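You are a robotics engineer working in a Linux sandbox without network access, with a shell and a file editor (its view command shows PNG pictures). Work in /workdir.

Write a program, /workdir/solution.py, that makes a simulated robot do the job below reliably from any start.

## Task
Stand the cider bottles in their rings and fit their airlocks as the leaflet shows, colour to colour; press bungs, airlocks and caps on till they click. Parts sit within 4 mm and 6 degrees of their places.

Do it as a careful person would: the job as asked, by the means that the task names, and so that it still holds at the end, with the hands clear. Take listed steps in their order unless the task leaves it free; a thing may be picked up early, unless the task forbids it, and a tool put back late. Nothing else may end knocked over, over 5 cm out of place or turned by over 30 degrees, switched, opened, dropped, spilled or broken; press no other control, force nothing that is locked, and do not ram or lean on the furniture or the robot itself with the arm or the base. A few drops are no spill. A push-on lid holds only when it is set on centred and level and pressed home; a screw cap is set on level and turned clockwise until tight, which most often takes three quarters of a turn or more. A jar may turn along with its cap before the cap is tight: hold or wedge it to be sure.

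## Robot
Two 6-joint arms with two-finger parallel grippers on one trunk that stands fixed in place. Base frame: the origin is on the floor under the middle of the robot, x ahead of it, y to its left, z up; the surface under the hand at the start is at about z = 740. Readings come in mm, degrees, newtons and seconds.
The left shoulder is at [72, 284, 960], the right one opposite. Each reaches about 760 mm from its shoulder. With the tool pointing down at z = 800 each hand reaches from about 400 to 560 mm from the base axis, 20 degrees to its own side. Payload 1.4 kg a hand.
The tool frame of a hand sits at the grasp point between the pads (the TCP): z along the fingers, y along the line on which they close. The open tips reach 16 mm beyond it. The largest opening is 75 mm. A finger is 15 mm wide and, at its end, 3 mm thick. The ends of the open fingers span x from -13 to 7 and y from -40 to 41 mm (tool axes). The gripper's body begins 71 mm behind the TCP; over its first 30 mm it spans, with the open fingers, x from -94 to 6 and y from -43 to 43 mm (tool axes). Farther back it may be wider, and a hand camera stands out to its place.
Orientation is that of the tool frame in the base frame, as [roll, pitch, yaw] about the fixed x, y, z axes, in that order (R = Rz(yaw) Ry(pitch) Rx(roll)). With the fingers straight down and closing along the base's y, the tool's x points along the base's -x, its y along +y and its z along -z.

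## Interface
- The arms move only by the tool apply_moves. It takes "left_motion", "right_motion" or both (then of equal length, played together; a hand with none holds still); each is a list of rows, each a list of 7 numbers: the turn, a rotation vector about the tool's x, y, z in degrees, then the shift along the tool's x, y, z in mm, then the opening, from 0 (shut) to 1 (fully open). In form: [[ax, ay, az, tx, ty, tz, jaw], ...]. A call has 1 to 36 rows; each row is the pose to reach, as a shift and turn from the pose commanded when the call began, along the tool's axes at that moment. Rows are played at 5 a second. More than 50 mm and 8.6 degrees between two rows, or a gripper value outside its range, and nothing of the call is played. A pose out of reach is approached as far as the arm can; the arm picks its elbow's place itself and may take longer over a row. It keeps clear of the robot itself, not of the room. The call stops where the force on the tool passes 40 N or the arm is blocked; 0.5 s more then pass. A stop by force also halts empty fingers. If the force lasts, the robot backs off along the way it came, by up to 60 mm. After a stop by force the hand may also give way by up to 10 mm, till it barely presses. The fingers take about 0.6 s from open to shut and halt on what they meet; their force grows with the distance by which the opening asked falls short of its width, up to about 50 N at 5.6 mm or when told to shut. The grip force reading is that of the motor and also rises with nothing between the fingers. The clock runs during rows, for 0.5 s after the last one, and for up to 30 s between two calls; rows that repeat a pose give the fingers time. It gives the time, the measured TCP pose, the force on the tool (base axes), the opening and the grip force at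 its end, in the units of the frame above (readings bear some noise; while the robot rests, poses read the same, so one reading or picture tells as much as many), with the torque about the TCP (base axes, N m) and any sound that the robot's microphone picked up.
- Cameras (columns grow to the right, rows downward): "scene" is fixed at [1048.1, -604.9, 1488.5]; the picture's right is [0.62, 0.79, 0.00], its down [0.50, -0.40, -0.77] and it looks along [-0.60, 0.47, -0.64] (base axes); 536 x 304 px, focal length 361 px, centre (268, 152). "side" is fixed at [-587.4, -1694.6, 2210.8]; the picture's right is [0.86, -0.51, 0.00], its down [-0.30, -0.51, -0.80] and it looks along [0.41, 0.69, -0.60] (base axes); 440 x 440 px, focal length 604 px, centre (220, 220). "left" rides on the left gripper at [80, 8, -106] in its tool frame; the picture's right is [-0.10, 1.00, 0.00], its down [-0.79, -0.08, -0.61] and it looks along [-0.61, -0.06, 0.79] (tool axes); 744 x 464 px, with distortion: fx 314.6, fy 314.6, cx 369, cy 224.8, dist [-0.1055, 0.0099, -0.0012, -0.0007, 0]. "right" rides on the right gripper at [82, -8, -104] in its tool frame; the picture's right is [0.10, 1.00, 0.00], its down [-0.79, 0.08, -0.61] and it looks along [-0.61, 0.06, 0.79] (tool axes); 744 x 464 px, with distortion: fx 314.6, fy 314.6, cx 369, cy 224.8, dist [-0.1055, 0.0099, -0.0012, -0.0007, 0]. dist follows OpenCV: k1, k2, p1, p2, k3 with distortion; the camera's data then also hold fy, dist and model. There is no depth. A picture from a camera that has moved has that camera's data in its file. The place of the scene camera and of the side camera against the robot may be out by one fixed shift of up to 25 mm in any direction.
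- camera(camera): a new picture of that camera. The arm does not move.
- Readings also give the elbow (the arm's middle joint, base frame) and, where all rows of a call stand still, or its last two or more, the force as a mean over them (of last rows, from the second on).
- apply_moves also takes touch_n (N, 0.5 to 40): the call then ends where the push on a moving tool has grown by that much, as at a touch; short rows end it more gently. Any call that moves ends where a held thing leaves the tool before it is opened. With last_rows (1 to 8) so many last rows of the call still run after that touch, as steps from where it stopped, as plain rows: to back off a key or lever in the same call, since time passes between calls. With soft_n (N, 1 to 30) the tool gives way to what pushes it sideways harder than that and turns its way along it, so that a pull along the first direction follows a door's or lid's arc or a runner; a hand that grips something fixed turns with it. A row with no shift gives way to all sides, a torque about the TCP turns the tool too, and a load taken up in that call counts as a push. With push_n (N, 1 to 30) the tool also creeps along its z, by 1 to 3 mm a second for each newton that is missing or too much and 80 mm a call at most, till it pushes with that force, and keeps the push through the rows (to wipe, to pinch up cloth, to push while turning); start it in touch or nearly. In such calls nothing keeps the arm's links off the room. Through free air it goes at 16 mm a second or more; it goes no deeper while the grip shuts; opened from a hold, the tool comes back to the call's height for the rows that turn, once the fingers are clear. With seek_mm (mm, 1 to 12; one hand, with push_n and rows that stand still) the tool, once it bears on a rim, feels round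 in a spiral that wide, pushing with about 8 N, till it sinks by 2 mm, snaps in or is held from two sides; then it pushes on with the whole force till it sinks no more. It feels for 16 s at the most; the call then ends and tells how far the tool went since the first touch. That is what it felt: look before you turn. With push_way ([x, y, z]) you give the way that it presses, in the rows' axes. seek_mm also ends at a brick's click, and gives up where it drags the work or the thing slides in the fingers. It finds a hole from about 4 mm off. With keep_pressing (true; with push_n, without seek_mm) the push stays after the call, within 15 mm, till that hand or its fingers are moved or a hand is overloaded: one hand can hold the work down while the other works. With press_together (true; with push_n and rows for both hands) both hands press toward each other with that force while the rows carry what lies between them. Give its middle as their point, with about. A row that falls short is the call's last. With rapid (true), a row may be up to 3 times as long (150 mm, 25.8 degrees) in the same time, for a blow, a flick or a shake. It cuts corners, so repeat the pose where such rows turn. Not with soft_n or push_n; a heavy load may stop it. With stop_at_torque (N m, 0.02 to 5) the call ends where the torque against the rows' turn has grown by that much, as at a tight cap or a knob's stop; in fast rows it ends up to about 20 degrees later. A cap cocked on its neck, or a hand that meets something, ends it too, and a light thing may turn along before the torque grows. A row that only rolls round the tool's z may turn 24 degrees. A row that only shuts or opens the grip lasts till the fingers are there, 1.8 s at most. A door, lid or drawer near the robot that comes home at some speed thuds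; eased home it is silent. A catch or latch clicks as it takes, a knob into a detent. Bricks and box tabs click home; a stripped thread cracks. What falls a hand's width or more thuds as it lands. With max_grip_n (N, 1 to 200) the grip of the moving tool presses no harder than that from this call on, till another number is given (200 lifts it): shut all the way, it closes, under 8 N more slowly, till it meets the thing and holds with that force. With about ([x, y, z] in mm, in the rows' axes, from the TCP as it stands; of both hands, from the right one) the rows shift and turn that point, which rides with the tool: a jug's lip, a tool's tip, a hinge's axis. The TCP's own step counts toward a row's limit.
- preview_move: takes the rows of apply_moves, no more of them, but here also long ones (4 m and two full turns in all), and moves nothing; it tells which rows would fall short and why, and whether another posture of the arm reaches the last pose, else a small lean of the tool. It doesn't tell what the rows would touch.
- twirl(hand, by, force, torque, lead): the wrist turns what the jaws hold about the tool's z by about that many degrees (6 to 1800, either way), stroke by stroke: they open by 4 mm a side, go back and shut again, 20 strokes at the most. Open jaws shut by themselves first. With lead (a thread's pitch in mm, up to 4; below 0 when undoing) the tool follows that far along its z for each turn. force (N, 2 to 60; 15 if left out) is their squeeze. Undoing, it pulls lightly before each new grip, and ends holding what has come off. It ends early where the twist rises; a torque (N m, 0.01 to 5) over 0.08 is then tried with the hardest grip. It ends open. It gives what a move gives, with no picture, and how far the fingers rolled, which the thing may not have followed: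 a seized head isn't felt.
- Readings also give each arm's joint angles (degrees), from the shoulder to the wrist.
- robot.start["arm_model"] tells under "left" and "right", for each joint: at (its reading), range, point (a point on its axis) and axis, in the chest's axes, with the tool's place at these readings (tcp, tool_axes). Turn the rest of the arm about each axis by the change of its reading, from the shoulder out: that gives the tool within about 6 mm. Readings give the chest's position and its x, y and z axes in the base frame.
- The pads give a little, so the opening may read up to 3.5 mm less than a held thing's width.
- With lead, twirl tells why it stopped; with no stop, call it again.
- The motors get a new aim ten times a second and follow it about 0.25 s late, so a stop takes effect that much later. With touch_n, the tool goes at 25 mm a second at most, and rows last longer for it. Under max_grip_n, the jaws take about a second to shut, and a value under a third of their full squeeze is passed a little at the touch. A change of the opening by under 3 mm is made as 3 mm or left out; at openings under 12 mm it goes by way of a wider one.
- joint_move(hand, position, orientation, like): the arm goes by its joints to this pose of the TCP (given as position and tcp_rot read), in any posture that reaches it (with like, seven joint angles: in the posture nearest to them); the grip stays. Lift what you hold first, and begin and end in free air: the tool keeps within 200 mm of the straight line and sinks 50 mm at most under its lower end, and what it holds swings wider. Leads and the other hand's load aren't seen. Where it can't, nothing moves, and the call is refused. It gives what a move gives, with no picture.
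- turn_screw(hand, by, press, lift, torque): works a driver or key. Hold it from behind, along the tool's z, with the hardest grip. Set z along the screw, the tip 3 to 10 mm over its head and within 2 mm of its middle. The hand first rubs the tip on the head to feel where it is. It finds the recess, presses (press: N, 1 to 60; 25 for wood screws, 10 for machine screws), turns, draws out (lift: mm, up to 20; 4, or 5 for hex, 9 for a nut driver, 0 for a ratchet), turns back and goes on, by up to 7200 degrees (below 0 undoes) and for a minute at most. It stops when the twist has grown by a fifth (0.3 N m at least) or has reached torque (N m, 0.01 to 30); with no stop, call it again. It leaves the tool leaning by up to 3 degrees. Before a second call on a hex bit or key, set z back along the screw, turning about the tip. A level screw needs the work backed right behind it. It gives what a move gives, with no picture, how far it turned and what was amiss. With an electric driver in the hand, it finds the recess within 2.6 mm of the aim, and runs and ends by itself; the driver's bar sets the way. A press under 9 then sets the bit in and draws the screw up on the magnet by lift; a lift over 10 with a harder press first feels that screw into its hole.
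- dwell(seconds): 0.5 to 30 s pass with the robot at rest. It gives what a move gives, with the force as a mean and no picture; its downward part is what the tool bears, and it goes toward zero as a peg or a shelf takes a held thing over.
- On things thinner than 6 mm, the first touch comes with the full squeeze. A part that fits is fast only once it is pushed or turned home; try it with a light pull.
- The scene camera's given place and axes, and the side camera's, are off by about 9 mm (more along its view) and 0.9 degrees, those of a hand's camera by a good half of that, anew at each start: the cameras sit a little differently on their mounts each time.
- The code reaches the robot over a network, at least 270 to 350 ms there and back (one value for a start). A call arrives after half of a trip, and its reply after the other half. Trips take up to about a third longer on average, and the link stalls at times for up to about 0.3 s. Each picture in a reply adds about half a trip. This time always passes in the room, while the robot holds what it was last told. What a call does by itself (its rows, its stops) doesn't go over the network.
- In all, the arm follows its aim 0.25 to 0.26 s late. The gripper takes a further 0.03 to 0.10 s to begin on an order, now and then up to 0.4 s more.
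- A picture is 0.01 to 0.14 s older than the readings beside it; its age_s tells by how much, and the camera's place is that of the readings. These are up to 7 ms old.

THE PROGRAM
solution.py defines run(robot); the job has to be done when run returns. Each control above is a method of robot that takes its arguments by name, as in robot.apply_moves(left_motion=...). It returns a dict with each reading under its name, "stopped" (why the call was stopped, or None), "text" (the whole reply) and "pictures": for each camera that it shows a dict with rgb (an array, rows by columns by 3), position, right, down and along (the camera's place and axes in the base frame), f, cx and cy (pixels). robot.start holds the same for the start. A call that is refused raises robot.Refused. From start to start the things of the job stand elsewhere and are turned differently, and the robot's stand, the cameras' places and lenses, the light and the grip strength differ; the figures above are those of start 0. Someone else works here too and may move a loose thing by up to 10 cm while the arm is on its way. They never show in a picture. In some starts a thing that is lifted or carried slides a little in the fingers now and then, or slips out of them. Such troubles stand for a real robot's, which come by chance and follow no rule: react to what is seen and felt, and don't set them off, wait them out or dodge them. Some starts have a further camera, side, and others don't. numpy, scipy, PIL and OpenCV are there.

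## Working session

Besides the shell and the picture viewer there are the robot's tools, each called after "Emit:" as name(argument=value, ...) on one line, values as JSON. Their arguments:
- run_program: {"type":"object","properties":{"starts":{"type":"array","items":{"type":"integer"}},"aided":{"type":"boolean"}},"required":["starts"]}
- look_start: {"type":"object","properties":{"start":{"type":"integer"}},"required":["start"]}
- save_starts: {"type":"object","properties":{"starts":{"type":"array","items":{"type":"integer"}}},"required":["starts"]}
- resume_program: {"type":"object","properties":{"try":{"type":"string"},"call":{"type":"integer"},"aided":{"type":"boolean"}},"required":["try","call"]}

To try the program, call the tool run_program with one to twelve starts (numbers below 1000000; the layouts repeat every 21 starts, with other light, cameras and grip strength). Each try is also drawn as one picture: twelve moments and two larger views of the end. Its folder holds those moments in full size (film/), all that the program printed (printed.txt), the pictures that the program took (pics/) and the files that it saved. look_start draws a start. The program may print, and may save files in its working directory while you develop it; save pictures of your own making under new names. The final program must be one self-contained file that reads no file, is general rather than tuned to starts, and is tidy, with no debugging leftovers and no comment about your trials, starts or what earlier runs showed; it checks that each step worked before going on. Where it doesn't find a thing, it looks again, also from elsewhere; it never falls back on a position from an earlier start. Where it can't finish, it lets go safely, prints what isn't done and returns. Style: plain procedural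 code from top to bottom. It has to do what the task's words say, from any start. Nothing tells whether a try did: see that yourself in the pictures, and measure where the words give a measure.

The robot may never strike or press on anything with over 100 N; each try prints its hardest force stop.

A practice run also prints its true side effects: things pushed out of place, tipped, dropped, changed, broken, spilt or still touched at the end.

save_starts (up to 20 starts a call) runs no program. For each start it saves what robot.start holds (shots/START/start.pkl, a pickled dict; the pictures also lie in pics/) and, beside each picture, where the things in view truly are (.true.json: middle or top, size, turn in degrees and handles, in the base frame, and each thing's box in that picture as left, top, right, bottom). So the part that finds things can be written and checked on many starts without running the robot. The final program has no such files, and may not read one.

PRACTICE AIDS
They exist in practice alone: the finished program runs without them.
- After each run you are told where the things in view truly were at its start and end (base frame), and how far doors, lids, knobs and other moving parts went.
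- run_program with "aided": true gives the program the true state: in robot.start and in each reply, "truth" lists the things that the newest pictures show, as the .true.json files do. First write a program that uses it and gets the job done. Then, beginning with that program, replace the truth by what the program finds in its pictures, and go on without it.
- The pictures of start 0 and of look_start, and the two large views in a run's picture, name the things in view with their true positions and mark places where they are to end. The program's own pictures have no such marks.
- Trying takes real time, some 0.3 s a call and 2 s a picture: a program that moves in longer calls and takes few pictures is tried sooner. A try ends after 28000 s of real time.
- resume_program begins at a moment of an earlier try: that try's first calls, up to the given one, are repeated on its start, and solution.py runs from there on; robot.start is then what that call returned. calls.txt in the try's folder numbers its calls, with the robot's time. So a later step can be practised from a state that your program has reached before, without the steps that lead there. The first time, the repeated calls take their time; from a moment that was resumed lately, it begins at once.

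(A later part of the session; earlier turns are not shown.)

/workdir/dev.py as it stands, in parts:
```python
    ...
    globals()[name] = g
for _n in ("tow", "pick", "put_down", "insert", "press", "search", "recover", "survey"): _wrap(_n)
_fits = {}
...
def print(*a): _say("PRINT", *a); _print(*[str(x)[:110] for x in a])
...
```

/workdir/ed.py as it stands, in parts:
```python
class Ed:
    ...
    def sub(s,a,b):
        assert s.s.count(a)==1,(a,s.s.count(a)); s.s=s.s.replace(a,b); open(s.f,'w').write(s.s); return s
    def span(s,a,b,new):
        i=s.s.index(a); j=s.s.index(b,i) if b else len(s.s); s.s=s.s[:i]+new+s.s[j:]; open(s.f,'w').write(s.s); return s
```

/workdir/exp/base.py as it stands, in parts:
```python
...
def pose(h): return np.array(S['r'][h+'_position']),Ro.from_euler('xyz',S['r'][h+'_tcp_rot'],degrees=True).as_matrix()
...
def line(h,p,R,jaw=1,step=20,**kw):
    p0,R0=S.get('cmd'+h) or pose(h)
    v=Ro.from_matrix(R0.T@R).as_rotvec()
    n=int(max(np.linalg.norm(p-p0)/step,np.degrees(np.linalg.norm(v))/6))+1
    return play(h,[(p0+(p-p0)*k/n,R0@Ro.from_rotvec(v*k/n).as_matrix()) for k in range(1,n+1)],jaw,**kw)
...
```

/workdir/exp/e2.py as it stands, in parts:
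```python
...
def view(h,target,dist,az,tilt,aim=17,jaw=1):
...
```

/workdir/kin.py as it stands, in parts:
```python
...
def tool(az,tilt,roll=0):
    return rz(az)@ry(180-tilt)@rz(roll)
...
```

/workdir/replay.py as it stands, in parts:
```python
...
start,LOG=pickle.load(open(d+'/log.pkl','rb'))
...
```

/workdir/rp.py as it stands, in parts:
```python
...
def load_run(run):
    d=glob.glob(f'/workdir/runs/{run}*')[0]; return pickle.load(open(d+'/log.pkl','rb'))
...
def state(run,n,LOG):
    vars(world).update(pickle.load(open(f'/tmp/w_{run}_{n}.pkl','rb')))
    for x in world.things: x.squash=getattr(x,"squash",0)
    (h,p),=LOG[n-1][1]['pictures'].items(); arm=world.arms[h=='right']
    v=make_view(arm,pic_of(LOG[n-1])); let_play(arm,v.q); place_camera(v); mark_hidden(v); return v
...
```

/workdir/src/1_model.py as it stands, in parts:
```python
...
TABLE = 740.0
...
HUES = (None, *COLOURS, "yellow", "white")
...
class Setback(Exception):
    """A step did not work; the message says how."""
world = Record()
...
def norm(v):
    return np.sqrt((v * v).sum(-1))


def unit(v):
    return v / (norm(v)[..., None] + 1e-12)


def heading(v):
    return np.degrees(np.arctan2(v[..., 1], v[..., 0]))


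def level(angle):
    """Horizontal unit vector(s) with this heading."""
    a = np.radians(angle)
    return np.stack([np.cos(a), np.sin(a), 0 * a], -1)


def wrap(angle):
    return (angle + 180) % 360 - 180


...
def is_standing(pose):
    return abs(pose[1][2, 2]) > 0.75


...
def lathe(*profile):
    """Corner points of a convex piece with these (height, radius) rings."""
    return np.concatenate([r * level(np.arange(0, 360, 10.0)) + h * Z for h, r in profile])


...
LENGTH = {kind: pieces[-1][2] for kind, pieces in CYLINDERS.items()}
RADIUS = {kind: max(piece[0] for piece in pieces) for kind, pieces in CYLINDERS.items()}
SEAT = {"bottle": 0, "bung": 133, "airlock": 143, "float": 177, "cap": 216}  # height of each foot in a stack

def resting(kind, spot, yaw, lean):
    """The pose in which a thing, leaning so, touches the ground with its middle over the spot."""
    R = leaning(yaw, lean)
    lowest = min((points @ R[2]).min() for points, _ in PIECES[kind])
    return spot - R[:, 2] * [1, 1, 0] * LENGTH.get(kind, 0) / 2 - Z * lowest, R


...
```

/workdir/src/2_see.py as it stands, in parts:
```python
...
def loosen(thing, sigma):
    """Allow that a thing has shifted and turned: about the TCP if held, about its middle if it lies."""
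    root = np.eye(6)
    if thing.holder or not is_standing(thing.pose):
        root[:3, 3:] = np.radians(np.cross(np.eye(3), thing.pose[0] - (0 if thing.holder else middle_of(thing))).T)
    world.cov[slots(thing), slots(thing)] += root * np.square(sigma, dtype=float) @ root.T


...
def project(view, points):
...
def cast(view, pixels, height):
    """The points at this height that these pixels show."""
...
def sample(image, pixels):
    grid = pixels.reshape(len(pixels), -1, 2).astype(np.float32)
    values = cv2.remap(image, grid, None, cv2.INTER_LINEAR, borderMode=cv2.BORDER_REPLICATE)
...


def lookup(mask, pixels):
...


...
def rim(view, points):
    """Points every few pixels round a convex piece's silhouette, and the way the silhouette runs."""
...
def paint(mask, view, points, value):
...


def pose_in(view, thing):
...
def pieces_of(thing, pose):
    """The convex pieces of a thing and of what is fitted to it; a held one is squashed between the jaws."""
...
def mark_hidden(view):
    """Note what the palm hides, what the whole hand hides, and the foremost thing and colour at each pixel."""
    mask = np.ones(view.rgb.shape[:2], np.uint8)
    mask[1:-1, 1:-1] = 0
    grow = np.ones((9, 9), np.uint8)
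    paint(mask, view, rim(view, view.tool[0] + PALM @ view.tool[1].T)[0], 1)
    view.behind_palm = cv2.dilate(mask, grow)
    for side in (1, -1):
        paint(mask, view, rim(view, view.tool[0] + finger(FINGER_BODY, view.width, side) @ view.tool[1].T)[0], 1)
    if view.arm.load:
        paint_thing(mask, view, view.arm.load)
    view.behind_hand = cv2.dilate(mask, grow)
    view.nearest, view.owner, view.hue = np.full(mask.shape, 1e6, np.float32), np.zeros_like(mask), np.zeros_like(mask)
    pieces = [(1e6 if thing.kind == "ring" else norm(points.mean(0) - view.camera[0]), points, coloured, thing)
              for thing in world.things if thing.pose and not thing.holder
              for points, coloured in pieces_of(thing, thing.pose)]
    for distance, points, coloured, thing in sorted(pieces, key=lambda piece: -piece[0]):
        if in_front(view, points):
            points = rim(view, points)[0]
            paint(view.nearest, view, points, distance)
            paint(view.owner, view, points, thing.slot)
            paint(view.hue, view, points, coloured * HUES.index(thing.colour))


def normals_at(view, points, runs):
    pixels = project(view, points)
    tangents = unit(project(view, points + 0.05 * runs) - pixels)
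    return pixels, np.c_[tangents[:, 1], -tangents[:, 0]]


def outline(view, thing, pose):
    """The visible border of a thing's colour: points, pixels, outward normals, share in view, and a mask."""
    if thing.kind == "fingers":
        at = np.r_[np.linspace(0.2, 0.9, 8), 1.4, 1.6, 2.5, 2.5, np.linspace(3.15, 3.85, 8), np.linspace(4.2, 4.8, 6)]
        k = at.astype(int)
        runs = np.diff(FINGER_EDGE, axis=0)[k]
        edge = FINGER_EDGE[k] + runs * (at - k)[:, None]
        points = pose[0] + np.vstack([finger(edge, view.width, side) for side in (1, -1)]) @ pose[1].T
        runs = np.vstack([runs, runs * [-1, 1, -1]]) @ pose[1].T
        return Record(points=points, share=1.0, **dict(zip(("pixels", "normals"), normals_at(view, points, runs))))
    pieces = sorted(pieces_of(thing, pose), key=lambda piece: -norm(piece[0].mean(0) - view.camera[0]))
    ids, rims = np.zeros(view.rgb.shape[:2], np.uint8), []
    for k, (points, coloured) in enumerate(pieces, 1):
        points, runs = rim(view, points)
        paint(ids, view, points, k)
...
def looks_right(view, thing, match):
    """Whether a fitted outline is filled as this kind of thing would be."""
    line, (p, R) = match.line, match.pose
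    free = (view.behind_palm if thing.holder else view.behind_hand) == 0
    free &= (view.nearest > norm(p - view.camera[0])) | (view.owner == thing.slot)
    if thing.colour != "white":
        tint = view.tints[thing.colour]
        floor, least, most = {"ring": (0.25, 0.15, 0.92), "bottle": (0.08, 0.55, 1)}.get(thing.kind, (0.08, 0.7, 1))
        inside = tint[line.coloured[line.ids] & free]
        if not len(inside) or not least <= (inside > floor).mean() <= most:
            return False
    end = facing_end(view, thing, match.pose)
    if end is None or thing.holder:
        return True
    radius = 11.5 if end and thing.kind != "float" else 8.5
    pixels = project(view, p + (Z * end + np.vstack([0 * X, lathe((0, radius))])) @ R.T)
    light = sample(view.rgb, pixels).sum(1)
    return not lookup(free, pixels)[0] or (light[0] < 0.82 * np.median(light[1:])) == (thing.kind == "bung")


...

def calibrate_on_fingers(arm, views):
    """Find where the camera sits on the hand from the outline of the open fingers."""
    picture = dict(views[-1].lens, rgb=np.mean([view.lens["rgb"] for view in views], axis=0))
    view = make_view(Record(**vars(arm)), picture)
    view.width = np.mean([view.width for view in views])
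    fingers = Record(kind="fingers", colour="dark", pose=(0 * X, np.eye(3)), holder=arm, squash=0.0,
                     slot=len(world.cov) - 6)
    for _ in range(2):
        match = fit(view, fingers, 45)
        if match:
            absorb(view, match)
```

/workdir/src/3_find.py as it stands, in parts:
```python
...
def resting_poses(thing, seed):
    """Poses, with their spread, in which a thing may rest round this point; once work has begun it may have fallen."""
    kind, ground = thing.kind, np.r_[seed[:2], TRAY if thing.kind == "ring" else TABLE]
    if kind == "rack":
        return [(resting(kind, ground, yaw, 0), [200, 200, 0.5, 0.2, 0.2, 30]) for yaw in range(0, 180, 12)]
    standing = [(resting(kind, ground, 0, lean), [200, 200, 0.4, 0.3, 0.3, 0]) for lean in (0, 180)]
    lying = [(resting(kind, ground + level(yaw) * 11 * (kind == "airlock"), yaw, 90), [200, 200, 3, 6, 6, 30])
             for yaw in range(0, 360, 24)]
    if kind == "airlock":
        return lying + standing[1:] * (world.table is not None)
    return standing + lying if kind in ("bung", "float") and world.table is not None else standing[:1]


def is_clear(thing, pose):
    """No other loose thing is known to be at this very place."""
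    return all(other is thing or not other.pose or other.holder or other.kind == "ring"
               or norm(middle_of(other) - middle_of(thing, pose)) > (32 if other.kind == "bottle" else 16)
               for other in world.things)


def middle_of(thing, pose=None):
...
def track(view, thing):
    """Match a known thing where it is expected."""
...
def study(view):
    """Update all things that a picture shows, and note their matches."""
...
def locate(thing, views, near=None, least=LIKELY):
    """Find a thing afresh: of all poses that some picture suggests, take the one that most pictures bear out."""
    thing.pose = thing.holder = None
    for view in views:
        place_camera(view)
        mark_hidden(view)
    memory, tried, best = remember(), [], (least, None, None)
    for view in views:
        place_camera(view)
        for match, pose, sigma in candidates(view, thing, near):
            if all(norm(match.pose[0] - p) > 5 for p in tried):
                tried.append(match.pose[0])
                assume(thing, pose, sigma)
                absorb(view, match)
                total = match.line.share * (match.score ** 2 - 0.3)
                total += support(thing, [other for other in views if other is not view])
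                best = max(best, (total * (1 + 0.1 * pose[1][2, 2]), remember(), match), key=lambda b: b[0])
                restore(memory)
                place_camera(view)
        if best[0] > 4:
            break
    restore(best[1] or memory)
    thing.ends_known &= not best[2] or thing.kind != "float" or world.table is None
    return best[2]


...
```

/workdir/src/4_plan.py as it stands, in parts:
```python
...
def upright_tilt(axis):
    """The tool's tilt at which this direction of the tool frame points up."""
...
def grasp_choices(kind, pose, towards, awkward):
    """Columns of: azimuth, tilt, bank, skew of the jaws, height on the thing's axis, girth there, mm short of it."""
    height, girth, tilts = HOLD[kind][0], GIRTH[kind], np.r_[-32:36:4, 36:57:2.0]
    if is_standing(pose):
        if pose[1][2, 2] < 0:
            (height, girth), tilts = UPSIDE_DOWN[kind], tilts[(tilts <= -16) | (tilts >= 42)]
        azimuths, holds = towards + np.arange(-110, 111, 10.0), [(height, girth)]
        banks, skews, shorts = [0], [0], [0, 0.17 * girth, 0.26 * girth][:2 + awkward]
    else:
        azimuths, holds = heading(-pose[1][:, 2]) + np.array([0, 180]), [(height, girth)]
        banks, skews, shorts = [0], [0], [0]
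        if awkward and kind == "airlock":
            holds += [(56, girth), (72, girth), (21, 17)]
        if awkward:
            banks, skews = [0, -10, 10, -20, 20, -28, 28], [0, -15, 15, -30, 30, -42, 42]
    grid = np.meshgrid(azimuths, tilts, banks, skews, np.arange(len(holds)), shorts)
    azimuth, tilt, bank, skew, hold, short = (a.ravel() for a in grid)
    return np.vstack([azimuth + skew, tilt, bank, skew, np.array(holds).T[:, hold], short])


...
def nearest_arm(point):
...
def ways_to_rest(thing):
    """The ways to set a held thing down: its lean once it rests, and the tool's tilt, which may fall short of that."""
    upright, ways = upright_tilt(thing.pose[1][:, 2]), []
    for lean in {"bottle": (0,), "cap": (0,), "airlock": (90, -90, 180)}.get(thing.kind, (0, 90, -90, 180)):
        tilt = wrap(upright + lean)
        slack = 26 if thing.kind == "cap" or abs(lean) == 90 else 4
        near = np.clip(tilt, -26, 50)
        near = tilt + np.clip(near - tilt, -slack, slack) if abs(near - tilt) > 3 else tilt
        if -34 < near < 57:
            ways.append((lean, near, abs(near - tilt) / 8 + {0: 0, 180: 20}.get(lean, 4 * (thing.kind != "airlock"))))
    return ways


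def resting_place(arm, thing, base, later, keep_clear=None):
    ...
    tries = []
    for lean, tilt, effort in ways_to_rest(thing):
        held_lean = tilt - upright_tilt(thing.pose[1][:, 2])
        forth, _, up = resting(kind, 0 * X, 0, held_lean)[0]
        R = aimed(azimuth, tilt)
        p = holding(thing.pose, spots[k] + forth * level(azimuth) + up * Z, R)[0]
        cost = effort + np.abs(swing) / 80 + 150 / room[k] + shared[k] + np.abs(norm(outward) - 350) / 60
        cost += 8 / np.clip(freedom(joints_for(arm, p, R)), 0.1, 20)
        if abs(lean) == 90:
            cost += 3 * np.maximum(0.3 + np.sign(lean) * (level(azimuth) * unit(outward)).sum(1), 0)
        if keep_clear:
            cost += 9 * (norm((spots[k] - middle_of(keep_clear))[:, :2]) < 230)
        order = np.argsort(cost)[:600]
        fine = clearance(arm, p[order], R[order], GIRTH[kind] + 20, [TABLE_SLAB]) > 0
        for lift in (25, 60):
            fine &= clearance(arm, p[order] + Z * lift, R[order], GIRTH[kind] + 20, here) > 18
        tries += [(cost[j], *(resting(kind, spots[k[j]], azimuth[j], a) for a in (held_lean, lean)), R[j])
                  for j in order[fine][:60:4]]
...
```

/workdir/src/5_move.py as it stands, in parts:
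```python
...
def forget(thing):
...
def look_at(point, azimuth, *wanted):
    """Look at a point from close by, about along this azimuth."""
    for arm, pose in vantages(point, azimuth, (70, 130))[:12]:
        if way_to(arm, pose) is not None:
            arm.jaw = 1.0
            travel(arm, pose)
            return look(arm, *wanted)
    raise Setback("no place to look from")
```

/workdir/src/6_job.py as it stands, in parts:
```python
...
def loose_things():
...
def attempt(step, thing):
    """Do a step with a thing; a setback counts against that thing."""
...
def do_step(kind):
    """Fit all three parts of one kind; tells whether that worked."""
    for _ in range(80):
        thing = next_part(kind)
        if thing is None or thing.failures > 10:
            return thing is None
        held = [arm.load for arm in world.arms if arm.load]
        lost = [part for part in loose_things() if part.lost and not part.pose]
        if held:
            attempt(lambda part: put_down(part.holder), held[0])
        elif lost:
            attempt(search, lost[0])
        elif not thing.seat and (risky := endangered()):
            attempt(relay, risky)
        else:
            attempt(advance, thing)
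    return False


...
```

View /workdir/view/a.png

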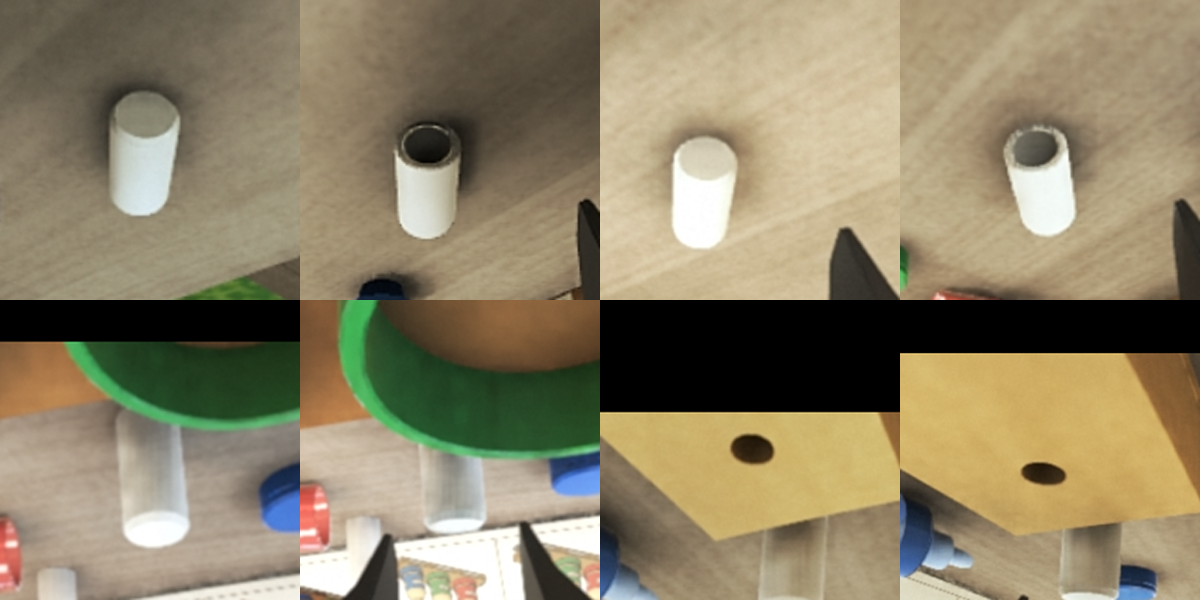

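```bash
cd /workdir && cat > p.py <<'EOF'
from ed import Ed
e=Ed('1_model.py')
e.sub('''SEAT = {''','''FALLEN = {"bung": (63, 90), "airlock": (90,), "float": (90,)}                 # leans at which they rest on their side
SEAT = {''')
e=Ed('2_see.py')
e.sub('''            paint(view.hue, view, points, coloured * HUES.index(thing.colour))
''','''            paint(view.hue, view, points, coloured * HUES.index(thing.colour))
    for thing in world.things:
        if thing.pose and thing.kind in ("ring", "rack") and view.camera[0][2] < TABLE + 250:
            mark_top(view, thing)


def mark_top(view, thing):
    """Note how far off the top of a low, wide thing is at each pixel: it hides what lies beyond."""
    points = pieces_of(thing, thing.pose)[-1][0]
    top = points[points[:, 2] > points[:, 2].max() - 5]
    top = np.linspace(top, np.roll(top, 1, 0), 12).reshape(-1, 3) if thing.kind == "rack" else top
    top = top[(top - view.camera[0]) @ view.camera[1][:, 2] > 10]
    if len(top) > 3:
        region = np.zeros_like(view.owner)
        paint(region, view, rim(view, top)[0], 1)
        rows, columns = np.nonzero(cv2.dilate(region, np.ones((5, 5)))[::2, ::2])
        if len(rows):
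            depth = np.full(region[::2, ::2].shape, 1e7, np.float32)
            depth[rows, columns] = norm(cast(view, 2 * np.c_[columns, rows], top[:, 2].mean()) - view.camera[0])
            depth = cv2.resize(depth, region.shape[::-1], interpolation=cv2.INTER_NEAREST) + 4
            front = depth < view.nearest
            view.nearest[front], view.owner[front] = depth[front], thing.slot
''')
e.span('''    radius = 11.5 if end and''','def calibrate_on_fingers','''    radius = 9.8 if thing.kind == "float" else 11.5 if end else 8.5
    pixels = project(view, p + (Z * end + np.vstack([0 * X, lathe((0, radius))])) @ R.T)
    light = sample(view.rgb, pixels).sum(1)
    hole = light[0] < (0.66 * np.percentile(light[1:], 70) if thing.kind == "float" else 0.82 * np.median(light[1:]))
    return not lookup(free, pixels)[0] or hole == (thing.kind == "bung" or thing.kind == "float" and not end)


def facing_end(view, thing, pose):
    """The height of that end face of a small part which the camera sees well, if any."""
    for end, sign in ((LENGTH[thing.kind], 1), (0, -1)) if thing.kind in ("bung", "cap", "float") else ():
        if sign * pose[1][:, 2] @ unit(view.camera[0] - pose[0] - end * pose[1][:, 2]) > 0.4:
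            return end
    return None


''')
e=Ed('3_find.py')
e.span('''    lying = [(resting(kind, ground + level''','def is_clear','''    lying = [(resting(kind, ground + level(yaw) * 11 * (kind == "airlock"), yaw, lean), [200, 200, 3, 6, 6, 30])
             for yaw in range(0, 360, 24) for lean in FALLEN.get(kind, ())]
    if world.table is None or not lying:
        return lying if kind == "airlock" else standing[:1]
    return standing[kind == "airlock":] + lying


''')
e.sub('''    thing.ends_known &= not best[2] or thing.kind != "float" or world.table is None
''','''    if best[2] and thing.kind == "float" and world.table is not None:
        thing.ends_known = any(facing_end(view, thing, thing.pose) is not None and track(view, thing) for view in views)
''')
e=Ed('4_plan.py')
e.sub('''        banks, skews, shorts = [0], [0], [0, 0.17 * girth, 0.26 * girth][:2 + awkward]
''','''        shorts = girth * np.array([0, 0.17, 0.26, 0.33, 0.38, 0.43][:2 + awkward * (4 if kind == "bung" else 1)])
        banks, skews = [0], [0]
''')
e.span('''    upright, ways = upright_tilt(thing''','''        tilt = wrap(upright + lean)''','''    kind, upright, ways = thing.kind, upright_tilt(thing.pose[1][:, 2]), []
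    fallen = [sign * FALLEN[kind][0] for sign in (1, -1)] + [180] if kind in FALLEN else []
    for lean in fallen + [0] * (kind != "airlock"):
''')
e.sub('''slack = 26 if thing.kind == "cap" or abs(lean) == 90 else 4''','''slack = 26 if kind == "cap" or lean % 180 else 4''')
e.sub('''4 * (thing.kind != "airlock"))))''','''4 * (kind != "airlock"))))''')
e.sub('''        if abs(lean) == 90:
            cost += 3''','''        if lean % 180:
            cost += 3''')
e=Ed('5_move.py')
e.sub('''    raise Setback("no place to look from")
''','''    raise Setback("no place to look from")


def inspect(thing):
    """Look at one end of a float, to tell its open end from its closed one."""
    thing.ends_known, axis = True, thing.pose[1][:, 2]
    outward = thing.pose[0] - nearest_arm(thing.pose[0]).base
    look_at(middle_of(thing), heading(outward if is_standing(thing.pose) else axis * np.sign(axis @ outward)), thing)
    if not thing.seen:
        forget(thing)
''')
e=Ed('6_job.py')
e.sub('''        lost = [part for part in loose_things() if part.lost and not part.pose]
''','''        lost = [part for part in loose_things() if part.lost and not part.pose]
        unsure = [part for part in loose_things() if part.pose and not part.ends_known]
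''')
e.sub('''            attempt(search, lost[0])
''','''            attempt(search, lost[0])
        elif unsure:
            attempt(inspect, unsure[0])
''')
s=open('/workdir/dev.py').read()
s=s.replace('("tow", "pick",','("inspect", "tow", "pick",')
open('/workdir/dev.py','w').write(s)
EOF
python p.py; for r in "027_start44 69 71" "027_start49 39 41 59 63" "027_start45 59 64" "027_start39 49" "027_start22 45" "027_start43 44"; do python replay.py $r >/dev/null 2>&1; done; cat > t32.py <<'EOF'
"""t32.py RUN:n:kind ... study + locate with the current source"""
from rp import *
logs={}
for a in sys.argv[1:]:
    run,n,kind=a.split(':'); n=int(n); LOG=logs.get(run) or load_run(run)[1]; logs[run]=LOG
    v=state(run,n,LOG); t=min((t for t in world.things if t.kind==kind and t.pose),key=lambda t:norm(pose_in(v,t)[0]-v.tool[0]))
    t0=time.time(); loosen(t,[1,1,0,0,0,0]); study(v); t1=time.time()-t0; m=t.seen; end=facing_end(v,t,t.pose)
    s=f'{a} seen {m and (round(m.score,2),int(m.count),round(m.line.share,2))} end {end} {t1:.2f}s others {[(o.kind[:3],round(o.seen.score,2)) for o in world.things if o.seen and o is not t and o.seen.score<.8]}'
    m=locate(t,[v],middle_of(t)); print(s,'| locate',m and (round(m.score,2),middle_of(t).round(),t.pose[1][:,2].round(2),t.ends_known))
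EOF
python t32.py 027_start44:69:float 027_start44:71:float 027_start49:39:float 027_start49:41:float 027_start49:59:float 027_start49:63:float 027_start45:59:float 027_start45:64:float 027_start39:49:cap 027_start22:45:bung 027_start43:44:bung 2>&1 | sed 's/np.float64//g; s/array//g' | cut -c1-220
```

```text
027_start44:69:float seen None end 44 0.07s others [('flo', (0.6))] | locate None
Traceback (most recent call last):
  File "/workdir/t32.py", line 6, in <module>
    v=state(run,n,LOG); t=min((t for t in world.things if t.kind==kind and t.pose),key=lambda t:norm(pose_in(v,t)[0]-v.tool[0]))
  File "/workdir/rp.py", line 8, in state
    vars(world).update(pickle.load(open(f'/tmp/w_{run}_{n}.pkl','rb')))
                                   ~~~~^^^^^^^^^^^^^^^^^^^^^^^^^^^^^^
FileNotFoundError: [Errno 2] No such file or directory: '/tmp/w_027_start44_71.pkl'
```

```bash
cd /workdir && ls && wc -l src/*.py && cat mk.sh && cat src/1_model.py
```

```text
an1.py
an2.py
an3.py
an4.py
an5.py
an6.py
an7.py
both.sh
cal21.py
cams.pkl
dev.py
dips.py
ed.py
exp
kin.py
kin0.py
maps
mk.sh
mock.out
mock.py
o1
o2
off.py
p.py
p1.pkl
p2.pkl
pics
replay.py
rp.py
runs
shape1.py
shape2.py
shots
solution.py
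src
src_025
src_pre_p
start0
t1.py
t10.py
t11.py
t12.py
t13.py
t14.py
t15.py
t16.py
t2.py
t20.py
t21.py
t22.py
t23.py
t24.py
t25.py
t26.py
t27.py
t28.py
t29.py
t3.py
t30.py
t31.py
t32.py
t4.py
t5.py
t6.py
t7.py
t8.py
t9.py
top.py
tr.sh
util.py
view
vis0.py
  232 src/1_model.py
  419 src/2_see.py
  285 src/3_find.py
  464 src/4_plan.py
  246 src/5_move.py
  404 src/6_job.py
 2050 total
#!/bin/bash
cd /workdir; cat src/[0-9]_*.py > solution.py; [ "$1" = final ] || cat dev.py "$@" >> solution.py; python -c "import ast;ast.parse(open('solution.py').read())"
"""Stand the cider bottles in their rings and fit bungs, airlocks, floats and caps to them.

The hand cameras match outlines of known shapes; one Kalman filter keeps the poses of all things
together with the errors of both arms and cameras.  Units: mm, degrees, newtons; base frame.
"""
import cv2
import numpy as np

X, Y, Z = np.eye(3)
TABLE = 740.0
TRAY = TABLE + 20
COLOURS = ("red", "green", "blue")
HUES = (None, *COLOURS, "yellow", "white")
STEPS = ("bottle", "bung", "airlock", "float", "cap")


class Record:
    """A plain bundle of named values."""

    def __init__(self, **values):
        vars(self).update(values)


class Setback(Exception):
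    """A step did not work; the message says how."""


world = Record()


# ---------------------------------------------------------------- geometry

def turn(vector):
    """Rotation matrix of a rotation vector."""
    return cv2.Rodrigues(np.radians(np.asarray(vector, float)))[0]


def angles(R):
    """Rotation vector of a rotation matrix."""
    return np.degrees(cv2.Rodrigues(np.ascontiguousarray(R))[0].ravel())


def norm(v):
    return np.sqrt((v * v).sum(-1))


def unit(v):
    return v / (norm(v)[..., None] + 1e-12)


def heading(v):
    return np.degrees(np.arctan2(v[..., 1], v[..., 0]))


def level(angle):
    """Horizontal unit vector(s) with this heading."""
    a = np.radians(angle)
    return np.stack([np.cos(a), np.sin(a), 0 * a], -1)


def wrap(angle):
    return (angle + 180) % 360 - 180


def between(a, b):
    return np.degrees(np.arccos(np.clip(unit(a) @ unit(b), -1, 1)))


def aligning(a, b):
    """The least rotation that takes direction a to direction b."""
    return turn(unit(np.cross(a, b)) * between(a, b))


def compose(a, b):
    """Pose b, given in the frame of pose a, in a's parent frame; a pose is (position, rotation)."""
    return a[0] + a[1] @ b[0], a[1] @ b[1]


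def invert(a):
    return -a[1].T @ a[0], a[1].T


def aimed(azimuth, tilt, bank=0.0):
    """Tool rotation(s): the fingers lean from straight down towards the azimuth; the jaws' line rises by the bank."""
    t, b = np.radians(tilt)[..., None], np.radians(bank)[..., None]
    ahead, left = level(azimuth), level(azimuth + 90)
    along = ahead * np.sin(t) + (left * np.sin(b) - Z * np.cos(b)) * np.cos(t)
    across = left * np.cos(b) + Z * np.sin(b) + 0 * t
    return np.stack([np.cross(across, along), across, along], -1)


def is_standing(pose):
    return abs(pose[1][2, 2]) > 0.75


def leaning(yaw, lean):
    """Rotation of a thing that leans back so far that its foot swings towards this heading."""
    return turn(Z * yaw) @ turn(Y * -lean)


# ---------------------------------------------------------------- arm

LINKS = np.array([[20, 0, 0], [0, 0, 264], [-60, 0, 245], [0, 0, 74], [0, 0, 0], [44, 0, 166.3]])
AXES = np.array([Z, Y, Y, Y, X, Z])
LIMITS = np.array([[-140, -85, 21, -85, -85, -115], [140, 115, 170, 85, 85, 115]])
MASSES = ((1.4, 1, 0.5), (1.0, 2, 0.5), (0.45, 2, 1), (0.4, 3, 1), (0.9, 5, 0.4))  # kg, link, share of it
COMPLIANCE = np.array([0.15, 0.15, 0.16, 3.8, 3.8, 3.8])  # degrees per N m

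# An arm's errors: joint offsets, passing joint play, sag per N m, shift and turn of its foot and of
# its camera, and the bias of edges in its pictures (px).
OFFSET, PLAY, SAG, FOOT, MOUNT = (slice(k, k + 6) for k in range(0, 30, 6))
BIAS, ERRORS = 30, 31
ERROR_MEAN = np.r_[0, 0.6, -1.3, 1.1, 0, 0, np.zeros(6), 0, 0.04, 0.06, 0.15, 0.4, 0,
                   0.5, 0.5, -5, -0.15, -0.85, 0, np.zeros(7)]
ERROR_SIGMA = np.r_[0.6, 0.7, 1.0, 2.8, 1.5, 2.5, 0.16, 0.1, 0.1, 0.15, 0.2, 0.2, 0, 0.04, 0.07, 0.25, 0.4, 0.1,
                    3, 3, 3.5, 0.3, 0.45, 0, 5.5, 5.5, 5.5, 0.4, 0.4, 0.4, 0.25]
HOME = np.array([0, 20, 80, 80, 0, 0.0])  # the posture round which the read position is about right


def chain(arm, q):
    """Joint origins (then the TCP), joint axes and the tool's rotation at joint angles q."""
    points, axes, R = [arm.base], [], np.eye(3)
    for angle, axis, link in zip(q, AXES, LINKS):
        axes.append(R @ axis)
        R = R @ turn(axis * angle)
        points.append(points[-1] + R @ link)
    return np.array(points), np.array(axes), R


def forward(arm, q):
    points, _, R = chain(arm, q)
    return points[-1], R


def inverse(arm, p, R):
    """Joint angles for tool pose(s); out of reach, the elbow's angle falls below its limit."""
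    wrist = p - R @ LINKS[5] - arm.base
    yaw = heading(wrist)
    ahead, left = (np.einsum("...i,...ij->...j", level(yaw + a), R) for a in (0, 90))
    bend = np.arcsin(np.clip(-left[..., 2], -1, 1))
    pitch = np.arctan2(ahead[..., 2], R[..., 2, 2]) % (2 * np.pi)
    roll = np.arctan2(left[..., 0], left[..., 1])
    out = norm(wrist[..., :2]) - LINKS[0, 0] - LINKS[3, 2] * np.sin(pitch)
    up = wrist[..., 2] - LINKS[3, 2] * np.cos(pitch)
    upper, fore = norm(LINKS[1]), norm(LINKS[2])
    fold = np.arccos(np.clip((out ** 2 + up ** 2 - upper ** 2 - fore ** 2) / (2 * upper * fore), -1, 1))
    shoulder = np.arctan2(out, up) - np.arctan2(fore * np.sin(fold), upper + fore * np.cos(fold))
    elbow = fold - np.arctan2(LINKS[2, 0], LINKS[2, 2])
    return np.degrees(np.stack([np.radians(yaw), shoulder, elbow, pitch - shoulder - elbow, bend, roll], -1))


def jacobian(arm, q, point):
    """Shift of a point on the tool (mm) and its turn (degrees) for each degree of each joint."""
    points, axes, _ = chain(arm, q)
    return np.hstack([np.radians(np.cross(axes, point - points[:6])), axes]).T


def weight_torques(arm, q):
    points, axes, _ = chain(arm, q)
    torques = np.zeros(6)
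    for mass, link, share in MASSES:
        centre = points[link] + share * (points[link + 1] - points[link])
        lever = centre - points[:link + 1]
        torques[:link + 1] += mass * 0.00981 * (lever[:, 0] * axes[:link + 1, 1] - lever[:, 1] * axes[:link + 1, 0])
    return torques


def joint_error(arm, q):
    """How far the joints truly stand from their readings q."""
    return arm.errors[OFFSET] + arm.errors[PLAY] + arm.errors[SAG] * weight_torques(arm, q)


def true_pose(arm, q):
    return compose(foot_error(arm), forward(arm, q + joint_error(arm, q)))


def foot_error(arm):
    R = turn(arm.errors[FOOT][3:])
    return arm.base + arm.errors[FOOT][:3] - R @ arm.base, R


# ---------------------------------------------------------------- shapes

def lathe(*profile):
    """Corner points of a convex piece with these (height, radius) rings."""
    return np.concatenate([r * level(np.arange(0, 360, 10.0)) + h * Z for h, r in profile])


def block(xs, ys, zs):
    return np.array([[x, y, z] for x in xs for y in ys for z in zs], float)


# Convex pieces from the foot up, each with whether it bears the thing's colour.
PIECES = {
    "ring": [(lathe((0, 37.5), (20, 37.5)), True)],
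    "bottle": [(lathe((0, 31), (25, 33)), False), (lathe((25, 33.1), (85, 33.1)), True),
               (lathe((85, 33.1), (100, 33), (122, 16)), False), (lathe((122, 16), (145, 17)), False)],
    "bung": [(lathe((0, 10.4), (3.3, 11.7), (12, 11.9)), True), (lathe((12, 17), (25.2, 17), (26, 16.2)), True)],
    "airlock": [(lathe((0, 2.8), (4, 4.3), (16, 4.4)), True), (lathe((16.2, 8.4), (30, 8.4)), True),
                (lathe((30.2, 12), (34.4, 17.1), (47, 17), (82, 16.9)), True)],
    "float": [(lathe((0, 11.2), (42, 11.1), (44, 9.7)), True)],
    "cap": [(lathe((0, 19.9), (12.5, 20), (14, 18.7)), True)],
    "rack": [(block((-90, 90), (-30, 30), (0, 29.9)), False), (block((-90, 90), (-30, 30), (30,)), True)],
}
# Cylinders (radius, from, to) that enclose each round thing.
CYLINDERS = {
    "ring": [(37.5, 0, 20)], "bottle": [(33, 0, 108), (25, 108, 118), (17, 118, 145)],
    "bung": [(11.5, 0, 12), (17, 12, 26)], "airlock": [(4.5, 0, 16), (8.5, 16, 30), (17, 30, 82)],
    "float": [(11, 0, 44)], "cap": [(20, 0, 14)],
}
LENGTH = {kind: pieces[-1][2] for kind, pieces in CYLINDERS.items()}
RADIUS = {kind: max(piece[0] for piece in pieces) for kind, pieces in CYLINDERS.items()}
FALLEN = {"bung": (63, 90), "airlock": (90,), "float": (90,)}                 # leans at which they rest on their side
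SEAT = {"bottle": 0, "bung": 133, "airlock": 143, "float": 177, "cap": 216}  # height of each foot in a stack


def resting(kind, spot, yaw, lean):
    """The pose in which a thing, leaning so, touches the ground with its middle over the spot."""
    R = leaning(yaw, lean)
    lowest = min((points @ R[2]).min() for points, _ in PIECES[kind])
    return spot - R[:, 2] * [1, 1, 0] * LENGTH.get(kind, 0) / 2 - Z * lowest, R


# One finger in the tool frame, y from its pad: the outline near its tip, and its whole body.
FINGER_EDGE = np.array([[-25.9, 0, -10], [-6.15, 0, 14.8], [5.8, -0.2, 14], [5.8, 2.5, 14],
                        [5.8, 7.25, -12.7], [5.8, 16.55, -35]])
FINGER_BODY = np.vstack([FINGER_EDGE, block((6, -58), (0, 24), (-52, -70))])
PALM = block((6, -96), (-46, 46), (-68, -100))


def finger(points, width, side):
    return (points + Y * width / 2) * [1, side, 1]
```

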